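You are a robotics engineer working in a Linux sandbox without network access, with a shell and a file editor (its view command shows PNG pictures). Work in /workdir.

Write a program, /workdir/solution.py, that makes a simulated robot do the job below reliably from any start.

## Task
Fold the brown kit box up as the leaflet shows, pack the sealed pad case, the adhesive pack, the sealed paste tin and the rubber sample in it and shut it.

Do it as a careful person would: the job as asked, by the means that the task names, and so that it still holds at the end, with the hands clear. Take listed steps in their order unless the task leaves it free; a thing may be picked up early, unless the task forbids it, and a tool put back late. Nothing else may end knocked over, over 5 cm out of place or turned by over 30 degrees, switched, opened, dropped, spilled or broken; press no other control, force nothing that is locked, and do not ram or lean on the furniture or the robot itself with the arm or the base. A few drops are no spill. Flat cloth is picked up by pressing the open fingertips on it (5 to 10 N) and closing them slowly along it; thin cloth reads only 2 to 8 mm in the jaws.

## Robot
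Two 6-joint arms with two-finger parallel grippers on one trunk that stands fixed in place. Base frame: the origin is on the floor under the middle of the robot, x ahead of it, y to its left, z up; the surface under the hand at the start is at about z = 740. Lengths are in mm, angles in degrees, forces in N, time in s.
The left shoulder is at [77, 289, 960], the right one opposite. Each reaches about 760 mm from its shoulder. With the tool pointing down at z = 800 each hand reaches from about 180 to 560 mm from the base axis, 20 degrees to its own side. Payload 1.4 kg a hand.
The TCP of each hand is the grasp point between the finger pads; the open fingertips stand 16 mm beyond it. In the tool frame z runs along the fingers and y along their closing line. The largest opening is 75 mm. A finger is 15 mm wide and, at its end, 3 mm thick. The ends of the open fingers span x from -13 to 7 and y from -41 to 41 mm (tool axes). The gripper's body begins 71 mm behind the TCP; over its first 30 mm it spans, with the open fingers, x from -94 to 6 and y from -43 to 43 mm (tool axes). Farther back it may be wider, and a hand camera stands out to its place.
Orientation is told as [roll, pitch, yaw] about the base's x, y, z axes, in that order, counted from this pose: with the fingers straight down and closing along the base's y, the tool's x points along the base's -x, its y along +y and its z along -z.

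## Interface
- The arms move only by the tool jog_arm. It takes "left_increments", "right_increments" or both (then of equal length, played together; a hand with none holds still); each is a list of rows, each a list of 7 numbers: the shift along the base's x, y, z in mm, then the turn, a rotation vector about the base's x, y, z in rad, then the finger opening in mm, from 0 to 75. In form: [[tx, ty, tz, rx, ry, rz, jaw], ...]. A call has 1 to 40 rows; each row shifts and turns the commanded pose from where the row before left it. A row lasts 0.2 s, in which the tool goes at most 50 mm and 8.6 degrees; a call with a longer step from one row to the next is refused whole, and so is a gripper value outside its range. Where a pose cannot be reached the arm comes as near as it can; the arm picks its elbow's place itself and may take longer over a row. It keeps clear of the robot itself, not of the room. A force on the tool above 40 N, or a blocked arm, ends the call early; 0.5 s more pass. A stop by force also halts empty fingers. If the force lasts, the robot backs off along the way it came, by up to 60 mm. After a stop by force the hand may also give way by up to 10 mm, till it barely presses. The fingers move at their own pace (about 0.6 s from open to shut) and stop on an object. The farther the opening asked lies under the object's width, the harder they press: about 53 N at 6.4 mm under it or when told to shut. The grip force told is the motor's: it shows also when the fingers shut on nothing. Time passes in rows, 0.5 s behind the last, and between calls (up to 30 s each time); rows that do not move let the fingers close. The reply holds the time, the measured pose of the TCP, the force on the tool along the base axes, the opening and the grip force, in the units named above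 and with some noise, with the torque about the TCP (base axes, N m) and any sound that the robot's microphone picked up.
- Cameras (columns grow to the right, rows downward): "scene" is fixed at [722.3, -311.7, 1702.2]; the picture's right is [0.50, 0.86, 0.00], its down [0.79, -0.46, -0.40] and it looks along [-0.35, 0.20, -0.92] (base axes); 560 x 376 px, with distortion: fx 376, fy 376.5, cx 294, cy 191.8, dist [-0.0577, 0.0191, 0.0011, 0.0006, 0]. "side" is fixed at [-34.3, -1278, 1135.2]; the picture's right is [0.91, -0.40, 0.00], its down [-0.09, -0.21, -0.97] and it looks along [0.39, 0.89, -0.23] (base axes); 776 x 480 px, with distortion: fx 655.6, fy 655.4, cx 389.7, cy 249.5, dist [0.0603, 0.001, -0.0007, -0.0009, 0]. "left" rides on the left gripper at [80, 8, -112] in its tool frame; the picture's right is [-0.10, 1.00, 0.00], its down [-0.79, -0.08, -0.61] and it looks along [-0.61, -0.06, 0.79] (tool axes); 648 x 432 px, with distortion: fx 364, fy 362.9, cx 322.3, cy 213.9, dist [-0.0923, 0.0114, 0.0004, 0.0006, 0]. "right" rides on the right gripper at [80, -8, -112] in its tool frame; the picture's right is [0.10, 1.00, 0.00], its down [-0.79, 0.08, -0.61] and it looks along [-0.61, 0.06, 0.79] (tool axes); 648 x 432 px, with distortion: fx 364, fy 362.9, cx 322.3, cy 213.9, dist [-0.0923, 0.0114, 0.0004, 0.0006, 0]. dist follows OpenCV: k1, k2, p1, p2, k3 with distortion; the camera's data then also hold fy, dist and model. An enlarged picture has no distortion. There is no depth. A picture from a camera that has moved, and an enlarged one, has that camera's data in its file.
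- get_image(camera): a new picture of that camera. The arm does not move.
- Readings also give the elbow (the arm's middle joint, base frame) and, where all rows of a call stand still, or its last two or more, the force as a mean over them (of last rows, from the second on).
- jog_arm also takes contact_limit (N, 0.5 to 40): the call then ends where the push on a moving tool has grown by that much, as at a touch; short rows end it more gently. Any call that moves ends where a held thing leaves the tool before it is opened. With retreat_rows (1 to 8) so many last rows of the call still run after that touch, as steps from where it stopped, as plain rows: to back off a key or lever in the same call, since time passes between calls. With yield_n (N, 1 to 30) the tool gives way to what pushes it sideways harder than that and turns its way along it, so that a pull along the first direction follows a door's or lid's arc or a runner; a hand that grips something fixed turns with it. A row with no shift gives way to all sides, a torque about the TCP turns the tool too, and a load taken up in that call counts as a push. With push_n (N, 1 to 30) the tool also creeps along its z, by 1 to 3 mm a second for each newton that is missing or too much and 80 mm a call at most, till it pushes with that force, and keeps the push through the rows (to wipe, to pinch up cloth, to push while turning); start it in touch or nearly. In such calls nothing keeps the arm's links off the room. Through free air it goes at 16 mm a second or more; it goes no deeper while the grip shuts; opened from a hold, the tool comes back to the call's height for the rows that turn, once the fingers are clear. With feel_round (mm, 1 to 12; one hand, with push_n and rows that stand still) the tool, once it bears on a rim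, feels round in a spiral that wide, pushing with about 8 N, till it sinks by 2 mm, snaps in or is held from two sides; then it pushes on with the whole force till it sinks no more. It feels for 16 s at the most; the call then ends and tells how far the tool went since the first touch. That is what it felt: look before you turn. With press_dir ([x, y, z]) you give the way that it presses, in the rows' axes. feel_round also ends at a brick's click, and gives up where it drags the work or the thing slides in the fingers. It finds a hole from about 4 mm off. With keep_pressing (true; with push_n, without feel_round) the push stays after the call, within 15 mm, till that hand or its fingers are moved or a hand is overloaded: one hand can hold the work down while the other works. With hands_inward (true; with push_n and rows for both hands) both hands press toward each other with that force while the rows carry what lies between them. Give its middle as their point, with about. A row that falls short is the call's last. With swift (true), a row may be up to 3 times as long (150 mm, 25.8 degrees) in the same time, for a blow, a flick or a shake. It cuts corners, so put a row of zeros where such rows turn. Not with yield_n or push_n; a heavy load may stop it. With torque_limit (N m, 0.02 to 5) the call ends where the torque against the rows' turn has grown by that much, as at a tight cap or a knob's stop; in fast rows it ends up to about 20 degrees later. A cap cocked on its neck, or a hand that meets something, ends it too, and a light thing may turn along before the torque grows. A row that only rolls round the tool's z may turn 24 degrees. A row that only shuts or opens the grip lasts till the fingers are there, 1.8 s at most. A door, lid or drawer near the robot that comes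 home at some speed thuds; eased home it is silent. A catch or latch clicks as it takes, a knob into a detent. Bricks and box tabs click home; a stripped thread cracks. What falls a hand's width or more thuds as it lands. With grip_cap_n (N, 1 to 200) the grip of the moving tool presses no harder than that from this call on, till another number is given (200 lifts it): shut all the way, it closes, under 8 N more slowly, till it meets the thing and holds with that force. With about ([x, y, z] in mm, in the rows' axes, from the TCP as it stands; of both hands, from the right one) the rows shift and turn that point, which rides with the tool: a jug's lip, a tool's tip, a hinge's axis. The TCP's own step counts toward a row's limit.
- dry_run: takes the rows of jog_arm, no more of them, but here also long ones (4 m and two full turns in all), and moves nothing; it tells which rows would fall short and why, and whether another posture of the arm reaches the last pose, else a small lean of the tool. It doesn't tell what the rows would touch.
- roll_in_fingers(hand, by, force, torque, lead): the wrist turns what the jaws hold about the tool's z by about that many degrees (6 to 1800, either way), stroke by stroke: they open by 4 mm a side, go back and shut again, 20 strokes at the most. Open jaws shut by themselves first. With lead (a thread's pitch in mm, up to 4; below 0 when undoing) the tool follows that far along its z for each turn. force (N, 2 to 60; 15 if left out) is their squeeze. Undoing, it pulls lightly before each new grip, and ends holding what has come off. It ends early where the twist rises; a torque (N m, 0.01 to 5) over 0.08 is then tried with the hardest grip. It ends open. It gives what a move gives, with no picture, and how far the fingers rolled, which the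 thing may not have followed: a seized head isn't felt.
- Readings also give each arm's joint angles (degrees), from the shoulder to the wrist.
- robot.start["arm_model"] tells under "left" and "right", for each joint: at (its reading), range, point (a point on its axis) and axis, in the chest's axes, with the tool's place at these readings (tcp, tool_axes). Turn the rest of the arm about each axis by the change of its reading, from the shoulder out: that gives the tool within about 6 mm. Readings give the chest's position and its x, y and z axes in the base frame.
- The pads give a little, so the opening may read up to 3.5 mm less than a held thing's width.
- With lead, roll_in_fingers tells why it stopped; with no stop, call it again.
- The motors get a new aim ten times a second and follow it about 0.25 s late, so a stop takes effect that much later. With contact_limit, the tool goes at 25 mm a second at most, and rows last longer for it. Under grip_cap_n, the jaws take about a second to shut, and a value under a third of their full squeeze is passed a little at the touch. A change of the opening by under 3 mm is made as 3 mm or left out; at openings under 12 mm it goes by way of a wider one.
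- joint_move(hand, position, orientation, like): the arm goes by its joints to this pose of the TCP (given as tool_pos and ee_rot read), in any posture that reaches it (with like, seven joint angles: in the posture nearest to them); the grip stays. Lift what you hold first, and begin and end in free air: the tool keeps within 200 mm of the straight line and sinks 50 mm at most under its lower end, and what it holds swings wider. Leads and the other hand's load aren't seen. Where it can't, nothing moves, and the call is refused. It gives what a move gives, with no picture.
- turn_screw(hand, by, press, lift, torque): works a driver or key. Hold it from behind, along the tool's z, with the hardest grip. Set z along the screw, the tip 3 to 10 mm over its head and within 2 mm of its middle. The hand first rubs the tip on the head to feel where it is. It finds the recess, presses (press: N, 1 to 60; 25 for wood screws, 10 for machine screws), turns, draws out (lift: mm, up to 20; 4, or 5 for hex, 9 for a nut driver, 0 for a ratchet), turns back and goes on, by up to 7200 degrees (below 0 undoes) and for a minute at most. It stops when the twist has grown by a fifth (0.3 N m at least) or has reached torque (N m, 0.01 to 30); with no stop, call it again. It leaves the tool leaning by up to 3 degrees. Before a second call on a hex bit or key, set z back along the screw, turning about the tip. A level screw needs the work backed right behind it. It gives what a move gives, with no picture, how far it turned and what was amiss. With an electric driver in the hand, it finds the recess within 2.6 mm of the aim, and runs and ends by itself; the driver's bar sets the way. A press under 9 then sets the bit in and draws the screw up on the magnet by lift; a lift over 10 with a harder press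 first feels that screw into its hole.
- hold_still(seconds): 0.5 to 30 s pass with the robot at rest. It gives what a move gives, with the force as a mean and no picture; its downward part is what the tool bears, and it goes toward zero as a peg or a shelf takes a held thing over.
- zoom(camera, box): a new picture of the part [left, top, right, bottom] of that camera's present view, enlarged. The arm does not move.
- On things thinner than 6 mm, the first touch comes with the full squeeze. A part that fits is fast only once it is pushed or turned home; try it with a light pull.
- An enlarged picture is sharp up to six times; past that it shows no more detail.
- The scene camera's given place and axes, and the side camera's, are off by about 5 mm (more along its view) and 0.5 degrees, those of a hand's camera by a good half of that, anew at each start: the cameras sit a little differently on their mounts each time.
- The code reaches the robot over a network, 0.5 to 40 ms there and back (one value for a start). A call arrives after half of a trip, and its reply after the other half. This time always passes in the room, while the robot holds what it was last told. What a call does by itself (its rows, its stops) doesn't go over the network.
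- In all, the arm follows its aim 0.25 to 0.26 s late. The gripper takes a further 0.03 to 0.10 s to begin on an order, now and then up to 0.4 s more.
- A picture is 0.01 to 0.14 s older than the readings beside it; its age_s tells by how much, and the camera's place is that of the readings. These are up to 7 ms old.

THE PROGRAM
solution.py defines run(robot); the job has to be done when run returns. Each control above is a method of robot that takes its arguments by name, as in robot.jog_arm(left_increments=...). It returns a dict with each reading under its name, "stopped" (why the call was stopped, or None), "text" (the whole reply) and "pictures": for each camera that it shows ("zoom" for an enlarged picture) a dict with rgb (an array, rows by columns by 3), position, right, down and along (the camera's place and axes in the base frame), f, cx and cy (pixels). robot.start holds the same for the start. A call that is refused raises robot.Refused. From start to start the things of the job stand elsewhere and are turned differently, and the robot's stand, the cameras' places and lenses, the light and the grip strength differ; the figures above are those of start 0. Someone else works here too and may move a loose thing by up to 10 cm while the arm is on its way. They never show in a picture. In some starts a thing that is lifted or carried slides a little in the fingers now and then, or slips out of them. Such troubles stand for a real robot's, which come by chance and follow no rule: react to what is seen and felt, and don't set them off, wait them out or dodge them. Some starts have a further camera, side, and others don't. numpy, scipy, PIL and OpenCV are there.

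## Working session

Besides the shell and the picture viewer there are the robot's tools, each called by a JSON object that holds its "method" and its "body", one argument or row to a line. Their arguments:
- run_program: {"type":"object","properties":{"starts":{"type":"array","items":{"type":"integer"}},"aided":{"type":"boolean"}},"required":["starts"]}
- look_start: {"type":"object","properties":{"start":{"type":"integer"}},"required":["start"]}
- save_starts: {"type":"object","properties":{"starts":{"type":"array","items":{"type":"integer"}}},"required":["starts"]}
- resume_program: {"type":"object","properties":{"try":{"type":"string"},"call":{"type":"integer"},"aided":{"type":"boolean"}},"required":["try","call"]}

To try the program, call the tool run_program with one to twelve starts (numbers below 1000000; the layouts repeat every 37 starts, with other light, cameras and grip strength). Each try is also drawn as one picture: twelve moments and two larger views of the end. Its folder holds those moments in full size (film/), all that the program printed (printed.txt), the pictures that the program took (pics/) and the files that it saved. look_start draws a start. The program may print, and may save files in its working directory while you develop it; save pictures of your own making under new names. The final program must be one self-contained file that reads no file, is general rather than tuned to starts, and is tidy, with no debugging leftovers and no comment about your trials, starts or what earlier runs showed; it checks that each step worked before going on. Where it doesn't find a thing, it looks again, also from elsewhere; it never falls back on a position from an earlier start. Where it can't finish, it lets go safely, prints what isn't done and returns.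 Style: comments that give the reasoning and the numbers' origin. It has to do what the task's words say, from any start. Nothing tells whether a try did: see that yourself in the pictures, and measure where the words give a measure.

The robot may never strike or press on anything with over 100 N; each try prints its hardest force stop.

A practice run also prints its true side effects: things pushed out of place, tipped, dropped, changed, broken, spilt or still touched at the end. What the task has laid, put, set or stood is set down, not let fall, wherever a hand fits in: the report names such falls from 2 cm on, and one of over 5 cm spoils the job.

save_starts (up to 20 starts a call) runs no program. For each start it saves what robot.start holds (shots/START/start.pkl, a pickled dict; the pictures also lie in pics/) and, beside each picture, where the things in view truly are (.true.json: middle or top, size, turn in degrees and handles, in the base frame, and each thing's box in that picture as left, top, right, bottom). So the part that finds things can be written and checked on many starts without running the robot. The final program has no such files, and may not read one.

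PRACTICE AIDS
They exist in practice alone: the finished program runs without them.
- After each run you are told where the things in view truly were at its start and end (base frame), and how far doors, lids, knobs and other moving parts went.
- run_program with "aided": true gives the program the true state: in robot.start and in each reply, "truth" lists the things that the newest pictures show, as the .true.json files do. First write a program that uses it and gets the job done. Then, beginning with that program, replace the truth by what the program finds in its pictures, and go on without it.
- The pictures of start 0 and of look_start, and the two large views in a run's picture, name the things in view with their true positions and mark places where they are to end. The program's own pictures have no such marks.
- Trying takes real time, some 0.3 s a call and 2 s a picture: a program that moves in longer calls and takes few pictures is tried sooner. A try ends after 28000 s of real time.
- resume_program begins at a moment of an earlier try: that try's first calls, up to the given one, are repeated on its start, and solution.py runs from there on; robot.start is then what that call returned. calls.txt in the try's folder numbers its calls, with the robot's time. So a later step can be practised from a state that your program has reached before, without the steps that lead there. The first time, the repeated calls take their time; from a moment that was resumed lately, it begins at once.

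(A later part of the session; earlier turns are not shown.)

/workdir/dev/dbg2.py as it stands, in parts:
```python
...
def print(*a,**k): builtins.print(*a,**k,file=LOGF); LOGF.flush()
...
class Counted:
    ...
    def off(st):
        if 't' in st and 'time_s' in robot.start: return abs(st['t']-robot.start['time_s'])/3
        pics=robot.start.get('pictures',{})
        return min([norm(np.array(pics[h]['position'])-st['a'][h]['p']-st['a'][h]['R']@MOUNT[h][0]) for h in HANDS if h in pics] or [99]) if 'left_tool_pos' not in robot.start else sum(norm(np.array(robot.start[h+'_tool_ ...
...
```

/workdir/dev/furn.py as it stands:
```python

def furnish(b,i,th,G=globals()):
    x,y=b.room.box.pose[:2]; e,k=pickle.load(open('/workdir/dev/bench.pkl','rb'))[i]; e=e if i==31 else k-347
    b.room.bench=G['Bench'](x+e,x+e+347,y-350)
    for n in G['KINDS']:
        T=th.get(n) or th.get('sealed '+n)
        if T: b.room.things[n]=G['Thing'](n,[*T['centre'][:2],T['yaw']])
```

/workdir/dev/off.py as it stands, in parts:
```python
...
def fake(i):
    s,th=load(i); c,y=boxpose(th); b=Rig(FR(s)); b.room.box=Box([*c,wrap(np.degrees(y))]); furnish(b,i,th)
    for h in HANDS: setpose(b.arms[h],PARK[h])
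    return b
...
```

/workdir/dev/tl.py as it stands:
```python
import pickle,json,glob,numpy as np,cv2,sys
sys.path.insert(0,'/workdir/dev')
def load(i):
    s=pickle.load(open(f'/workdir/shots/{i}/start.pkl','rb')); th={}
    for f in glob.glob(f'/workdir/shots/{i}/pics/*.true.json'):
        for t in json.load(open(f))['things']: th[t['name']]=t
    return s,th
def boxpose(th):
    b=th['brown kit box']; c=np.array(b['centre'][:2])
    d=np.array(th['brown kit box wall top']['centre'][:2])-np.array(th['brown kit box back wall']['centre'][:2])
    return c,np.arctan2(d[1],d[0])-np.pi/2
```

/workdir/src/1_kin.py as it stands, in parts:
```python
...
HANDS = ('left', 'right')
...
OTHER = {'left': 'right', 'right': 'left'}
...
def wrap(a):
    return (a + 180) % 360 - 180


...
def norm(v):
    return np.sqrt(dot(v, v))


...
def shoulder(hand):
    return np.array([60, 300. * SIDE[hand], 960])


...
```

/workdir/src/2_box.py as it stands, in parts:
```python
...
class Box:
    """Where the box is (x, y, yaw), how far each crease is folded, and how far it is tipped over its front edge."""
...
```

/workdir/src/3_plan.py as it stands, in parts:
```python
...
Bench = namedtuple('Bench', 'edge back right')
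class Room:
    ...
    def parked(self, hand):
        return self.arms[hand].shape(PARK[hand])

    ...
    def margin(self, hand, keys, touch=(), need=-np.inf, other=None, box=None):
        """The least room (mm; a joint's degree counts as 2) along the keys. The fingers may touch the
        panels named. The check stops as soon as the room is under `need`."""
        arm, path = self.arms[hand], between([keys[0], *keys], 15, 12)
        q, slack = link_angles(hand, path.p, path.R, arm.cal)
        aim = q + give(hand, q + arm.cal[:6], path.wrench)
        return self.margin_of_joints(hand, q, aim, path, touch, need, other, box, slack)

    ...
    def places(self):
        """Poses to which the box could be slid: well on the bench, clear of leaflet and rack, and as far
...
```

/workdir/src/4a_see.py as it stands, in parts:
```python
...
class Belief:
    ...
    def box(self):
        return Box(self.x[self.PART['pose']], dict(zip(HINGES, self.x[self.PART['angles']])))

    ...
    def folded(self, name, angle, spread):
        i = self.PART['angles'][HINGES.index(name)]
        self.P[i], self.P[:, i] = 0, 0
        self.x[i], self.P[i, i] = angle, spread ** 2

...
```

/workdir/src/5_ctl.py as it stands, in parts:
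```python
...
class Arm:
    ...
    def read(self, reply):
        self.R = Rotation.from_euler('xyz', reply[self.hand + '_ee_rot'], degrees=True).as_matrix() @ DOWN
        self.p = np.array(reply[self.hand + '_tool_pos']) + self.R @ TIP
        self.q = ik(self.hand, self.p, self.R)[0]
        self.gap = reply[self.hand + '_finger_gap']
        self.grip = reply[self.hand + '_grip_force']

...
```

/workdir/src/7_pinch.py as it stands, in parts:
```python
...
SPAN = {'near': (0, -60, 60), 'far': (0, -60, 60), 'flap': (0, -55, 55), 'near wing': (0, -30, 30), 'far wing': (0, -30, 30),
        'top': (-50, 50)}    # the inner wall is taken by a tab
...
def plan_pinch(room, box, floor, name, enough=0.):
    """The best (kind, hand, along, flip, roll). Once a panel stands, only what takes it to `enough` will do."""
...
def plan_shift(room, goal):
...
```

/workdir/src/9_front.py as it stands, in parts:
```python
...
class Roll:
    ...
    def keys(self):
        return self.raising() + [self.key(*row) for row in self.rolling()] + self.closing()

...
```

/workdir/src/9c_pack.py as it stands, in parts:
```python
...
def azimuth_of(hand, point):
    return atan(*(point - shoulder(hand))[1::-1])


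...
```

View /workdir/runs/097_start21/film.png

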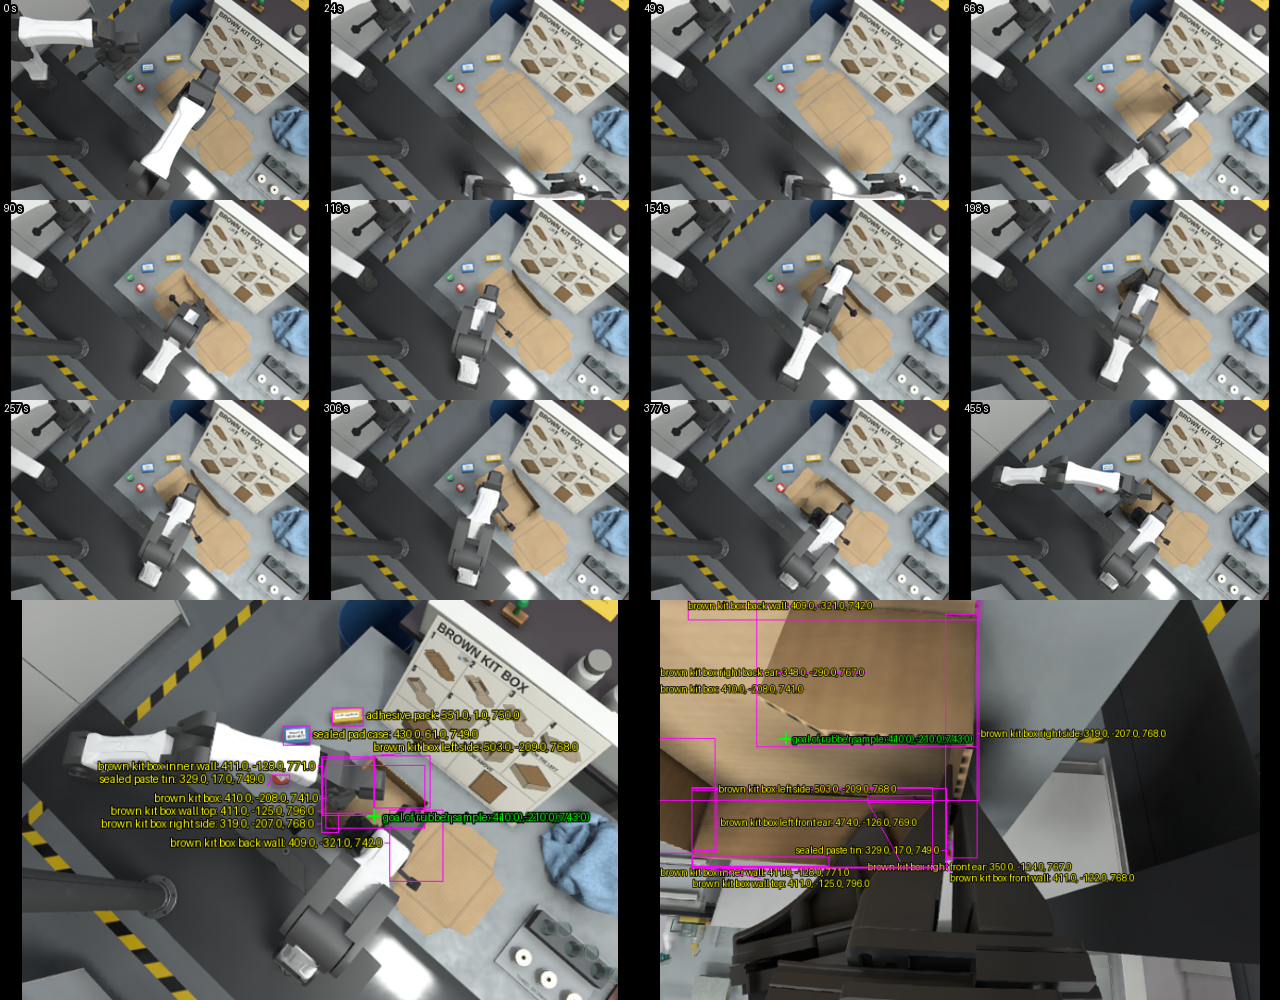

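```bash
cd /workdir; cat dev/dry.py dev/off.py; for i in 4 18 22 30 1 17 23 25; do echo "#$i"; cut -c1-170 /tmp/dry/log$i.txt | sed 's/|.*=>/=>/' | grep -v "^CK\|look\|trouble" | awk '!s[$0]++' | head -9; done
```

```text
# runs solution.py against a purely kinematic stand-in:  dry.py [layouts]
import runpy,numpy as np,sys,os,time
os.makedirs('/tmp/dry',exist_ok=True); os.chdir('/tmp/dry')
G=runpy.run_path('/workdir/solution.py')['run'].__globals__
exec(open('/workdir/dev/tl.py').read())
exec(open('/workdir/dev/furn.py').read())
class Fake:
    Refused=KeyboardInterrupt
    def __init__(s): s.start={}; s.b=None; s.t=0; s.w=2.2
    def rep(s):
        d={'stopped':None,'time_s':s.t}
        for h,a in s.b.arms.items():
            p,R=G['fk'](h,a.goal)[:2]; d[h+'_tool_pos']=p-R@G['TIP']; d[h+'_ee_rot']=G['Rotation'].from_matrix(R@G['DOWN'].T).as_euler('xyz',degrees=True); d[h+'_finger_gap']=(a.jaw+3*(a.jaw<7)) if a.jaw else s.w; d[h+'_grip_force']=0
            d[h+'_contact_force']=[0,0,0]; d[h+'_joint angles']=[0]*7
        s.b.clicks+=1
        return d
    def jog_arm(s,**k): s.t+=.5+.2*max(len(v) for n,v in k.items() if 'incr' in n); return s.rep()
    def joint_move(s,**k): return s.rep()
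    def hold_still(s,seconds): s.t+=seconds; return s.rep()
def look(b,cam,*a):
    b.belief.P*=1e-6; b.believe(); return G['Fit'](0,0,0,1.,np.full(15,20),np.full(15,20))
rig0=G['rig']
def rig(r):
    if G['CK']: b=rig0(r)
    else:
        s,th=load(LAYOUT); c,y=boxpose(th); r.start=s; b=G['Rig'](G['Counted'](r,0)); b.belief.moved(0,[*c,G['wrap'](np.degrees(y))]); b.believe(); furnish(b,LAYOUT,th,G); f.b=b; b.extra={'done':1}
        for h in G['HANDS']: b.travel(h,G['PARK'][h])
    f.b=b; return b
c0=G['carry']
def carry(b,thing,hand,tilt,width,*a):
    f.w=width
    try: return c0(b,thing,hand,tilt,width,*a)
    finally: f.w=2.2
def attempt(b,step):
    try: step(b)
    except G['Trouble'] as e: return e
G.update(rig=rig,carry=carry,attempt=attempt,hinges=lambda b,now=False:dict(b.room.box.angles),ck=lambda b,n:None,zoom_at=lambda *a:None,dump=lambda:None,spot=lambda b,p,names=():set(names)&set(b.room.things),tthing=lambda b,n:0)
G['Rig'].look=look; G['Rig'].picture=G['Rig'].glance=lambda *a:None
lw=G['Lift'].work
def work(s,b): lw(s,b); b.belief.folded(s.name,15,3)
G['Lift'].work=work
for LAYOUT in map(int,sys.argv[1:] or [16]):
    G['LOGF']=open('log%d.txt'%LAYOUT,'w'); print(LAYOUT,end=' '); t=time.time(); f=Fake(); G['run'](f); print('   cpu %.0f sim %.0f'%(time.time()-t,f.t),flush=True)
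import sys,pickle,glob,json,time
for f in sorted(glob.glob('/workdir/src/[0-9]*.py')): exec(compile(open(f).read(),f,'exec'))
np.set_printoptions(precision=1,suppress=True,linewidth=200)
exec(open('/workdir/dev/tl.py').read())
class FR:
    def __init__(s,st): s.start=st
def setpose(a,key):
    q=link_angles(a.hand,key.p,key.R,a.cal)[0]; a.q=a.goal=q; a.aim=q+give(a.hand,q,key.wrench); a.jaw=key.jaw; a.p,a.R=fk(a.hand,q)[:2]; a.sent=(a.p,a.R)
exec(open('/workdir/dev/furn.py').read())
def fake(i):
    s,th=load(i); c,y=boxpose(th); b=Rig(FR(s)); b.room.box=Box([*c,wrap(np.degrees(y))]); furnish(b,i,th)
    for h in HANDS: setpose(b.arms[h],PARK[h])
    return b
def overlay(bel,pic,fit=None):
    eye,axes=bel.camera(pic); e=visible_edges(bel.box(),eye); q=pic.pixels(e.point,eye,axes)
    im=((np.exp(pic.logs)-12)*(.6+.4*pic.free[...,None])).clip(0,255).astype(np.uint8)[...,::-1].copy()
    for (x,y),w,o in zip(q,e.wide,e.outline): cv2.circle(im,(int(x*8),int(y*8)),9,(0,0,255) if w else (255,0,255) if o else (255,80,0),-1,cv2.LINE_AA,3)
    return im
def sheet(ims,cols,w=480):
    ims=[cv2.resize(a,(w,w*2//3),interpolation=cv2.INTER_AREA) for a in ims]
    while len(ims)%cols: ims.append(ims[0]*0)
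    cv2.imwrite('/tmp/m.png',np.vstack([np.hstack(ims[i:i+cols]) for i in range(0,len(ims),cols)]))
import zlib,os
def looks(run):
    d=sorted(glob.glob(f'/workdir/runs/{run}*'))[0]; L=pickle.loads(zlib.decompress(open(d+'/looks.pkl','rb').read())); J=[]
    for f in sorted(glob.glob(d+'/pics/*.json'),key=lambda f:int(os.path.basename(f).split('_')[0])):
        if 'true' in f or 'zoom' in f: continue
        j=json.load(open(f)); J.append((f,j))
    out=[]; k=0
    for cam,links,free,x,P,x1,(pos,truth) in L:
        m=[i for i in range(len(J)) if J[i][0].endswith(cam+'.json') and norm(np.array(J[i][1]['position'])-pos)<.08]
        if not m or cam=='scene': out.append(None); continue
        i=next((i for i in m if i>k),m[-1]); k=i; f,j=J[i]
        def make(f=f,j=j,cam=cam,links=links,free=free,x=x,P=P):
            j=dict(j,rgb=cv2.imread(f[:-4]+'png')[...,::-1]); p=Picture(cam,j); p.links=links; p.free=np.unpackbits(free)[:p.free.size].reshape(p.free.shape).astype(np.float32)
            b=Belief(); b.x,b.P=x.copy(),P.astype(float); return p,b
        out.append((os.path.basename(f)[:-5],make,truth,x1))
    return [o for o in out if o]
def ckload(run,name):
    st=pickle.load(open(sorted(glob.glob(f'/workdir/runs/{run}*'))[0]+f'/ck_{name}.pkl','rb')); b=Rig.__new__(Rig); b.arms={}
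    for h in HANDS: b.arms[h]=Arm.__new__(Arm); b.arms[h].__dict__.update(st['a'][h])
    b.room=Room(b.arms); b.belief=Belief(); b.belief.x,b.belief.P=st['x'],st['P']; b.room.bench=Bench(*st['bench']); b.believe()
    for k,d in st.get('things',{}).items(): b.room.things[k]=Thing.__new__(Thing); b.room.things[k].__dict__.update(d)
    return b
def JT(hand,q):
    p,R,P,A=fk(hand,q); return np.concatenate([cross(A,p-R@TIP-P)/1000,A],-1)
#4
Lift far ('right', 0, 1, 40) => 15 d 0 0 0 t25
Climb far ('right', 60, 1, 46) => 81 d 0 0 0 t52
   no room at [ 342. -186.    9.] Bench(edge=np.float64(201.00000000000006), back=np.float64(548.0), right=np.float64(-536.0)) {'far': 81}
STOP raise the side walls no room for the hands (near)
#18
Lift far ('right', 0, 1, 40) => 15 d 0 0 0 t26
Climb far ('right', 0, 1, 46) => 81 d 0 0 0 t54
   no room at [349. -91.   9.] Bench(edge=np.float64(204.0), back=np.float64(551.0), right=np.float64(-441.0)) {'far': 81}
STOP raise the side walls no room for the hands (near)
#22
Lift far ('right', 0, 1, 40) => 15 d 0 0 0 t26
Climb far ('right', -60, -1, 46) => 81 d 0 0 0 t56
shift [ 408. -181.    0.] ('far', 0, 1, 0) => 81 d 0 0 0 t73
Lift near ('right', 60, 1, 40) => 15 d 0 0 0 t95
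Climb near ('right', 0, -1, 40) => 77 d 0 0 0 t125
   no room at [ 408. -181.    0.] Bench(edge=np.float64(203.00000000000006), back=np.float64(550.0), right=np.float64(-578.0)) {'near': 77, 'far': 81}
STOP raise the side walls no room for the hands (far)
#30
   no room at [528. -64. -18.] Bench(edge=np.float64(351.0), back=np.float64(698.0), right=np.float64(-414.0)) {}
STOP raise the side walls no room for the hands (far)
#1
Lift near ('right', 0, 1, 34) => 15 d 0 0 0 t28
Climb near ('right', 0, 1, 28) => 70 d 0 0 0 t54
shift [ 423. -194.    0.] ('near', 0, 1, 0) => 70 d 0 0 0 t69
Lift far ('right', 0, -1, 40) => 15 d 0 0 0 t90
Climb far ('right', 0, 1, 46) => 81 d 0 0 0 t120
   no room at [ 423. -194.    0.] Bench(edge=np.float64(349.99999999999994), back=np.float64(697.0), right=np.float64(-578.0)) {'near': 70, 'far': 81}
STOP raise the side walls no room for the hands (far)
#17
Lift near ('right', -60, -1, 34) => 15 d 0 0 0 t26
Climb near ('right', 0, 1, 22) => 66 d 0 0 0 t56
shift [ 404. -164.    0.] ('near', 0, 1, 0) => 66 d 0 0 0 t71
Lift far ('right', 0, -1, 40) => 15 d 0 0 0 t92
Climb far ('right', 0, 1, 46) => 81 d 0 0 0 t122
   no room at [ 404. -164.    0.] Bench(edge=np.float64(350.99999999999994), back=np.float64(698.0), right=np.float64(-506.0)) {'near': 66, 'far': 81}
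STOP raise the side walls no room for the hands (far)
#23
Lift near ('right', 0, -1, 34) => 15 d 0 0 0 t24
Climb near ('right', 0, -1, 28) => 70 d 0 0 0 t52
shift [ 404. -163.    0.] ('near', 0, 1, 0) => 70 d 0 0 0 t68
Lift far ('right', 0, -1, 40) => 15 d 0 0 0 t89
Climb far ('right', 0, 1, 46) => 81 d 0 0 0 t119
   no room at [ 404. -163.    0.] Bench(edge=np.float64(351.0), back=np.float64(698.0), right=np.float64(-542.0)) {'near': 70, 'far': 81}
STOP raise the side walls no room for the hands (far)
#25
Lift near ('right', -60, 1, 34) => 15 d 0 0 0 t24
Climb near ('right', -60, 1, 28) => 70 d 0 0 0 t51
shift [ 406. -191.    0.] ('near', 0, 1, 0) => 70 d 0 0 0 t66
Lift far ('right', 0, -1, 40) => 15 d 0 0 0 t87
Climb far ('right', 0, 1, 46) => 81 d 0 0 0 t117
   no room at [ 406. -191.    0.] Bench(edge=np.float64(353.0), back=np.float64(700.0), right=np.float64(-538.0)) {'near': 70, 'far': 81}
STOP raise the side walls no room for the hands (far)
```

```bash
cd /workdir; cat > /tmp/w.py <<'E'
exec(open('/workdir/dev/off.py').read())
def why(b,box,name,kind,roll,hands=('right',)):
    out=[]
    for hand,along,flip in product(hands,SPAN[name],(1,-1)):
        p=kind(box,name,hand,along,flip,roll); m=b.room.margin(hand,p.keys(),p.touch,box=box,other=b.room.parked(OTHER[hand]))
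        out.append((round(m),hand[0],along,flip,{k:round(v) for k,v in b.room.why.items() if v<0}))
    print(box.pose,name,kind.__name__,roll,*sorted(out,key=lambda o:-o[0])[:2])
b=fake(1); A={'near':70,'far':81}
for pose in ([423,-194,0],[450,-194,0],[450,-194,-12],[450,-194,10],[480,-194,0]): why(b,Box(pose,A),'far',Climb,56)
b=fake(22)
for pose in ([408,-181,0],[408,-181,-12],[408,-181,10],[408,-181,-25],[408,-181,25]): why(b,Box(pose,A),'far',Climb,56,HANDS)
b=fake(4)
for pose in ([342,-186,9],[400,-186,0]):
    why(b,Box(pose,{'far':81}),'near',Lift,22,HANDS); why(b,Box(pose,{'far':81,'near':15}),'near',Climb,22,HANDS)
b.room.box=b.room.box.folded({'far':81}); print([p.round() for p in b.room.places()][:9],[ (t.name,t.pose.round()) for t in b.room.things.values()]); print(plan_shift(b.room,np.array([400,-186,0.])),b.room.why)
b=fake(30); why(b,b.room.box,'near',Lift,22,HANDS); why(b,b.room.box,'far',Lift,22,HANDS); why(b,b.room.box.folded({'near':15}),'near',Climb,22,HANDS)
E
python3 /tmp/w.py
```

```text
[ 423. -194.    0.] far Climb 56 (-19, 'r', -60, -1, {'near': -19, 'near front ear': -15}) (-21, 'r', 0, -1, {'near': -21})
[ 450. -194.    0.] far Climb 56 (-19, 'r', -60, -1, {'reach': -10, 'joints': -13, 'near': -19, 'near front ear': -16}) (-22, 'r', 0, -1, {'near': -22})
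[ 450. -194.  -12.] far Climb 56 (-17, 'r', 0, -1, {'near': -17}) (-19, 'r', -60, 1, {'joints': -3, 'near': -19})
[ 450. -194.   10.] far Climb 56 (-22, 'r', -60, -1, {'near': -22, 'near front ear': -18}) (-23, 'r', 0, -1, {'near': -23})
[ 480. -194.    0.] far Climb 56 (-22, 'r', 0, -1, {'reach': -17, 'joints': -13, 'near': -22}) (-23, 'r', -60, 1, {'reach': -10, 'joints': -13, 'near': -23})
[ 408. -181.    0.] far Climb 56 (-17, 'r', -60, -1, {'near': -17, 'near front ear': -14}) (-20, 'r', 0, -1, {'near': -20})
[ 408. -181.  -12.] far Climb 56 (-10, 'r', -60, -1, {'clutter': -10, 'near': -10, 'near front ear': -7}) (-15, 'r', 0, -1, {'near': -15})
[ 408. -181.   10.] far Climb 56 (-21, 'r', -60, -1, {'near': -21, 'near front ear': -17}) (-23, 'r', 0, -1, {'near': -23})
[ 408. -181.  -25.] far Climb 56 (-3, 'r', 0, -1, {'clutter': -3, 'near': -3}) (-9, 'r', 60, -1, {'near': -9, 'near back ear': -5})
[ 408. -181.   25.] far Climb 56 (-23, 'r', 0, 1, {'clutter': -3, 'near': -23}) (-23, 'r', -60, -1, {'near': -23, 'near front ear': -20})
[ 342. -186.    9.] near Lift 22 (-38, 'r', -60, -1, {'platform': -38}) (-39, 'l', 60, -1, {'reach': -9, 'joints': -13, 'platform': -39})
[ 342. -186.    9.] near Climb 22 (-32, 'r', -60, -1, {'platform': -32}) (-34, 'r', 0, -1, {'platform': -34})
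[ 400. -186.    0.] near Lift 22 (0, 'r', 60, 1, {}) (-2, 'r', 0, 1, {'platform': -2})
[ 400. -186.    0.] near Climb 22 (14, 'r', 60, 1, {}) (13, 'r', 0, 1, {})
[array([ 386., -158.,    0.]), array([ 366., -138.,    0.]), array([ 366., -188.,    0.]), array([ 346., -140.,    0.]), array([ 346., -190.,    0.]), array([ 326., -141.,    0.]), array([ 326., -191.,    0.]), array([ 352., -148.,  -12.]), array([ 332., -150.,  -12.])] [('pad case', array([ 298.,   89., -176.])), ('adhesive pack', array([ 560.,  117., -146.])), ('paste tin', array([388.,  95., -46.])), ('rubber sample', array([ 506.,    6., -172.]))]
('far', 0, -1, 0) {'reach': np.float64(18.524946120882873), 'joints': np.float64(14.58455950702151), 'platform': np.float64(185.59849951883018), 'strain': np.float64(112.0), 'table': np.float64(71.30839688213837), 'clutter': np.float64(-2.484850160564772)}
[528.  -64.  -18.4] near Lift 22 (24, 'r', -60, 1, {}) (-17, 'r', 0, 1, {'reach': -12, 'joints': -17})
[528.  -64.  -18.4] far Lift 22 (-43, 'r', 60, 1, {'reach': -43, 'joints': -13, 'strain': -4, 'back': -4}) (-73, 'r', 0, 1, {'reach': -73, 'joints': -21, 'strain': -11})
[528.  -64.  -18.4] near Climb 22 (-4, 'r', -60, 1, {'joints': -4}) (-38, 'r', 0, 1, {'reach': -38, 'joints': -22})
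```

```bash
cd /workdir; cat > /tmp/w.py <<'E'
exec(open('/workdir/dev/off.py').read())
for i in range(37):
    b=fake(i); r=b.room
    far=[(t.name[:3],t.pose.round().astype(int).tolist(),round(norm((t.middle-shoulder('left'))[:2])),round(abs(wrap(2*(t.pose[2]-azimuth_of('left',t.middle)))/2))) for t in r.things.values() if norm((t.middle-shoulder('left'))[:2])>600 or t.pose[0]<260]
    print(i,r.box.pose.round().astype(int),int(r.bench.edge),*far)
b=fake(16)
for yaw in (-12,0,10):
  print('yaw',yaw)
  for y in (-270,-200,-130,-60):
    row=[]
    for x in range(340,480,20):
        b.room.bench=Bench(200,900,-900); b.room.things={}
        g=plan_pinch(b.room,Box([x,y,yaw],{'far':20}),-99,'far')[0]; row.append(g[-1] if g else 0)
    print(y,row)
E
python3 /tmp/w.py
```

```text
0 [ 434 -173    2] 301 ('pad', [630, 55, 165], 620, 8)
1 [ 487 -228   19] 349 ('pad', [615, 25, 4], 619, 30) ('pas', [696, 97, -62], 668, 44)
2 [ 380 -113   11] 251
3 [410 -85  -3] 251
4 [ 342 -186    9] 201
5 [ 395 -190  -15] 249
6 [435 -67 -14] 302
7 [ 404 -225  -10] 251
8 [ 367 -127  -18] 200 ('pas', [254, 153, 1], 243, 38)
9 [ 427 -192   13] 301 ('adh', [635, 62, 16], 622, 38)
10 [ 435 -178   -4] 300 ('rub', [672, 111, -36], 641, 19)
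11 [ 403 -174  -35] 252
12 [446 -69   4] 301
13 [ 413 -274    7] 250
14 [442 -72  -9] 300
15 [ 440 -104   15] 301
16 [ 397 -194    0] 250
17 [ 504 -156   -3] 350 ('rub', [702, 97, -42], 673, 24)
18 [349 -91   9] 204
19 [ 460 -237  -30] 301 ('rub', [654, 72, -179], 636, 22)
20 [ 418 -260   -9] 251
21 [ 432 -239  -10] 251
22 [ 344 -228   -1] 203 ('pas', [254, 127, 61], 260, 77)
23 [ 490 -192    2] 351 ('adh', [661, 81, 33], 640, 53) ('pas', [648, 171, 44], 602, 56)
24 [401 -66 -16] 250
25 [ 510 -188  -32] 353 ('adh', [675, 135, -150], 637, 45)
26 [ 443 -145   -6] 252
27 [ 498 -229  -24] 351 ('adh', [625, 90, -74], 603, 54)
28 [410 -86   4] 251
29 [475 -53   4] 302 ('adh', [663, 242, -79], 606, 74)
30 [528 -64 -18] 351
31 [ 380 -146   -4] 250
32 [ 421 -223    3] 302
33 [ 395 -208  -20] 250 ('adh', [636, 83, -141], 616, 60)
34 [ 414 -182    0] 251
35 [ 452 -202  -18] 300 ('adh', [675, 61, 65], 660, 86)
36 [ 324 -185   -5] 201 ('rub', [228, -3, -67], 346, 6)
yaw -12
-270 [46, 56, 56, 59, 59, 59, 59]
-200 [52, 59, 59, 59, 59, 59, 59]
-130 [56, 56, 59, 59, 59, 59, 59]
-60 [52, 59, 59, 59, 59, 0, 0]
yaw 0
-270 [40, 46, 52, 59, 59, 59, 0]
-200 [46, 46, 56, 59, 59, 59, 0]
-130 [46, 52, 56, 59, 59, 59, 0]
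-60 [46, 52, 59, 59, 59, 59, 0]
yaw 10
-270 [46, 52, 59, 59, 59, 59, 0]
-200 [46, 46, 56, 59, 59, 59, 0]
-130 [46, 46, 56, 59, 59, 0, 0]
-60 [46, 52, 56, 59, 0, 0, 0]
```

```bash
cd /workdir; cat dev/ed.py; cat src/9b_lid.py
```

```text
def sub(f,a,b,n=1):
    f='/workdir/'+f; s=open(f).read(); assert a in s,(f,a); open(f,'w').write(s.replace(a,b,n))
def cut(f,a,b,new):
    f='/workdir/'+f; s=open(f).read(); i=s.index(a); j=s.index(b,i) if b else len(s); open(f,'w').write(s[:i]+new+s[j:])


# ---------------------------------------------------------------- the lid, with two hands

LID = 163.    # from its crease to the flap's
LID_PARTS = 'back', 'lid', 'flap', 'near wing', 'far wing'
TILT = 28.    # lifts the lid's end above the rack


def across(box, roll, lean):
    """Tool axes with the fingers closing along v. A roll tips the hand toward the lid, a lean away from the robot."""
    return box.axes @ turn(roll * EX) @ turn(lean * EY) @ DOWN


def lid_key(box, lean, back, lid, radius, roll, force, off=0.):
    """The shut fingers push on the lid's outside. While they are steeper than the lid, its end rests on them."""
    folds = {'back': back, 'lid': lid}
    R, t = box.folded(folds).frames()['lid']
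    steeper = max(100 - roll - back - lid, 0)
    off += (LID - radius) * sin(steeper) / cos(steeper) + 2.5 * abs(cos(roll + back + lid - 90))
    return Key(t + R @ [0, PANELS['lid'].pivot[1] - radius, -off], across(box, roll, lean), 0, wrench_at(force * R[:, 2]), folds)


def tilt_keys(box, lean):
    """Over the front wall, astride it, shut on it, and tipped about its foot."""
    R, p, tipped = across(box, 0, lean), box.point(0, 83.2, 24), Box(box.pose, box.angles, TILT)
    return [Key(p + 60 * UP, R, 50), Key(p, R, 50), Key(p, R, 5, wrench_at(-4 * UP)),
            Key(tipped.point(0, 83.2, 24), across(tipped, 0, lean), 5, wrench_at(-4 * UP))]


def raise_keys(box, lean, flat):
    """Under the lifted end of the lid with the hand rolled `flat`, round till the back wall meets the ears,
    and gently back. The lid's own crease gives some 10 degrees on the way."""
    box = Box(box.pose, box.angles, TILT)
    under = lid_key(box, lean, -4, 0, 145, flat, 0, 8)
    keys = [under._replace(p=under.p - 60 * box.axes[:, 1]), under]
    keys += [lid_key(box, lean, back, 8, 145, np.interp(back, [10, 45], [flat, 58]), 1.6) for back in np.linspace(0, 88, 7)]
    return keys + [lid_key(box, lean, back, lid, 140, 58, force, off) for back, lid, force, off in
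                   ((90, 15, 2.2, 0), (85, 12, 1, 0), (60, 10, .5, 0), (40, 6, 0, 0), (40, 6, 0, 25))]


def plan_raise(room, box, floor, name):
    def left_margin(lean, need):
        return room.margin('left', tilt_keys(box, lean), FRONT_PARTS, need, room.parked('right'), box)

    def right_margin(grip, need):
        return room.margin('right', raise_keys(box, *grip), LID_PARTS, need, room.arms['left'].shape(tilt_keys(box, left)[-1]),
                           Box(box.pose, box.angles, TILT))

    left, score = best([(abs(lean + 10) / 10, lean) for lean in (0, -15, -30)], left_margin, floor)
    if left is None:
        return None, floor
    right, other = best([(abs(grip[0] + 30) / 10, grip) for grip in product((-22, -30, -38), (84, 76))], right_margin, floor)
    return right and (left, right), min(score, other)


def lift_lid(rig, left, right):
    """The left hand holds the box tipped up by its front wall while the right one raises back wall and lid."""
    room = rig.room
    if arrive(rig, 'left', tilt_keys(room.box, left)[0]):
        box = room.box
        hold, push = tilt_keys(box, left), raise_keys(box, *right)
        try:
            rig.move('left', hold[1:2])
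            rig.move('left', hold[2:3], 4, rest=3)
            if not 6 < rig.arms['left'].gap < 12:
                raise Stopped('the front wall was not caught')
            rig.move('left', hold[3:], 8, rest=2)
            room.box = Box(box.pose, box.angles, TILT)
            rig.travel('right', push[0], 1)
            rig.belief.folded('back', 40, 10)
            rig.belief.folded('lid', 8, 8)
            rig.move('right', push[1:10], 10)
            rig.wait(6)
            rig.move('right', push[10:], 14)
            room.box = room.box.folded({'back': 40, 'lid': 6})
            rig.park('right')
            rig.move('left', hold[2:3], 8)
            rig.move('left', hold[1:2], rest=2)
            rig.move('left', hold[:1])
        except Stopped as stop:
            print(stop)
            rig.escape('left')
            rig.escape('right')
        rig.belief.moved(12)
    inspect(rig, 'left', 'back', 'lid', sure=3)


def raise_lid(rig):
    for _ in range(3):
        if rig.room.box.angles['back'] > 30:
            return
        lift_lid(rig, *make_room(rig, plan_raise, 'lid'))
    raise Trouble('the lid does not stay up')


def stop_keys(box, lean):
    """The shut fingers stand against the front wall, high up, so that the box can neither slide nor tip."""
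    R, p = across(box, -42, lean), box.point(0, 90, 38)
    return [Key(p - 50 * R[:, 2], R, 0), Key(p, R, 0)]


def shut_keys(box, lean):
    """The front fingertip stands the lid up, slides down it, and carries it over until the wings are in.
    The other one then comes down on the back wall, and the two hold the corner between them."""
    def key(back, lid, radius, force, gap=0., off=0.):
        one = lid_key(box, lean, back, lid, radius, 40, force, off)
        gap = (box.local(one.p)[1] + 88) / cos(40) if gap is None else gap
        return one._replace(p=one.p - gap / 2 * one.R[:, 1], jaw=gap, wrench=wrench_at(one.wrench[:3], gap / 2 * one.R[:, 1]))

    back, lid = box.angles['back'], box.angles['lid']
    if back + lid < 100:
        keys = [key(back, lid, 135, 0, off=30), key(back, lid, 135, 0), key(max(80, back), lid + 8, 135, 1), key(88, lid + 10, 55, 1.5)]
    else:
        keys = [key(back, lid, 55, 0, off=30), key(back, lid, 55, 0)]
    return keys + [key(90, max(42, lid), 50, 2, 20), key(90, max(42, lid), 50, 2, 75), key(90, 62, 50, 1.8, 75), key(90, 62, 50, 1.8, None)]


def tuck_keys(box, lean, slip=0.):
    """One fingertip folds the flap past square while the other one brings the lid down, until the flap's edge
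    is behind the front wall. The hand then rolls the first one out, and presses the lid home with the second.
    `slip` shifts all that toward the front wall."""
    gap, radius, start = 58, 32, box.angles['flap']

    def key(lid, flap, off=0., roll=None, press=1.):
        folds = {'back': 90, 'lid': lid, 'flap': flap}
        frames = box.folded(folds).frames()
        (R, t), (top, corner) = frames['flap'], frames['lid']
        if roll is None:
            tip = t + R @ [0, PANELS['flap'].pivot[1] - radius, 0]
            axes = across(box, 90 - lid - np.degrees(np.arcsin((tip - corner) @ top[:, 2] / gap)), lean)
            push = min(3.5 * max(flap - start, 0), crease_moment(flap)) / radius * .85
        else:
            axes, push = across(box, roll, lean), 0
            tip = corner + top @ [0, PANELS['lid'].pivot[1] - 108, 0] + gap * axes[:, 1]
        lever = gap / 2 * axes[:, 1]
        return Key(tip - lever + off * UP + slip * box.axes[:, 1], axes, gap,
                   wrench_at(push * R[:, 2], lever) + wrench_at(press * top[:, 2], -lever), folds)

    return ([key(62, start, 40, press=0), key(62, start, 5, press=0), key(63, 70, press=0), key(65, 85, press=0), key(68, 106)]
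            + [key(72, 110), key(78, 108), key(80, 98, roll=-8, press=2), key(84, 94, roll=2, press=3)]
            + [key(90, 90, off, 7, press) for off, press in ((2, 4), (5, 0), (40, 0))])


def plan_shut(room, box, floor, name):
    def left_margin(lean, need):
        return min(room.margin('left', keys(box, lean), FRONT_PARTS + LID_PARTS, need, room.parked('right'), box)
                   for keys in (tuck_keys, stop_keys))

    def right_margin(lean, need):
        keys = shut_keys(box, lean)
        return min(room.margin('right', keys, LID_PARTS, need, room.arms['left'].shape(stop_keys(box, left)[-1]), box) + 4,
                   room.margin('right', keys[-1:], LID_PARTS, need, room.arms['left'].shape(tuck_keys(box, left)[5]), box))

    leans = [(abs(lean + 10) / 10, lean) for lean in (0, -15, -28)]
    left, score = best(leans, left_margin, floor)
    if left is None:
        return None, floor
    right, other = best(leans, right_margin, floor)
    return (None if right is None else (left, right)), min(score, other)


def tuck_lid(rig, left, right):
    """The box weighs next to nothing, so each hand in turn takes up the other one's push."""
    room = rig.room
    if arrive(rig, 'left', stop_keys(room.box, left)[0]):
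        stop, push = stop_keys(room.box, left), shut_keys(room.box, right)
        try:
            rig.move('left', stop[1:], 6, rest=1)
            rig.travel('right', push[0], 1)
            rig.belief.folded('back', 89, 2)
            rig.belief.folded('lid', 60, 10)
            rig.belief.moved(4)
            rig.move('right', push[1:], 8, rest=2, brace=.8)
            rig.move('left', stop[:1])
            rig.believe()
            rig.travel('left', tuck_keys(room.box, left)[0], 1)
            rig.look('left')
            if room.box.angles['lid'] < 50:
                raise Stopped('the wings catch on the side walls')
            box = room.box
            tuck = tuck_keys(box, left)
            rig.move('left', tuck[1:2], rest=1)
            rig.move('left', tuck[2:5], 6, rest=2, brace=.6)
            rig.belief.folded('flap', 106, 8)
            rig.belief.folded('lid', 68, 3)
            rig.belief.moved(3)
            rig.look('left')
            slip = np.clip(room.box.angles['flap'] - 104, -16, 16) * .4    # a degree is 0.56 mm at the fingertip
            tuck = tuck_keys(box, left, slip)
            rig.move('left', tuck[5:10], 6, rest=5, brace=.6)
            rig.move('left', tuck[10:])
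            rig.move('right', [Key(push[-1].p - 70 * push[-1].R[:, 2], push[-1].R, push[-1].jaw)])
        except Stopped as trouble:
            print(trouble)
            rig.escape('left')
            rig.escape('right')
        for name, angle, spread in (('back', 87, 4), ('lid', 88, 14), ('flap', 75, 20)):
            rig.belief.folded(name, angle, spread)
        rig.belief.moved(10)
        rig.believe()
    rig.park('left')
    inspect(rig, 'right', 'back', 'lid')


def shut_lid(rig):
    """With its flap anywhere but inside, the lid springs up by 15 degrees or more."""
    for _ in range(5):
        tuck_lid(rig, *make_room(rig, plan_shut, 'lid'))
        if rig.room.box.angles['back'] > 82 and rig.room.box.angles['back'] + rig.room.box.angles['lid'] > 174:
            return
    raise Trouble('the lid does not stay shut')
```

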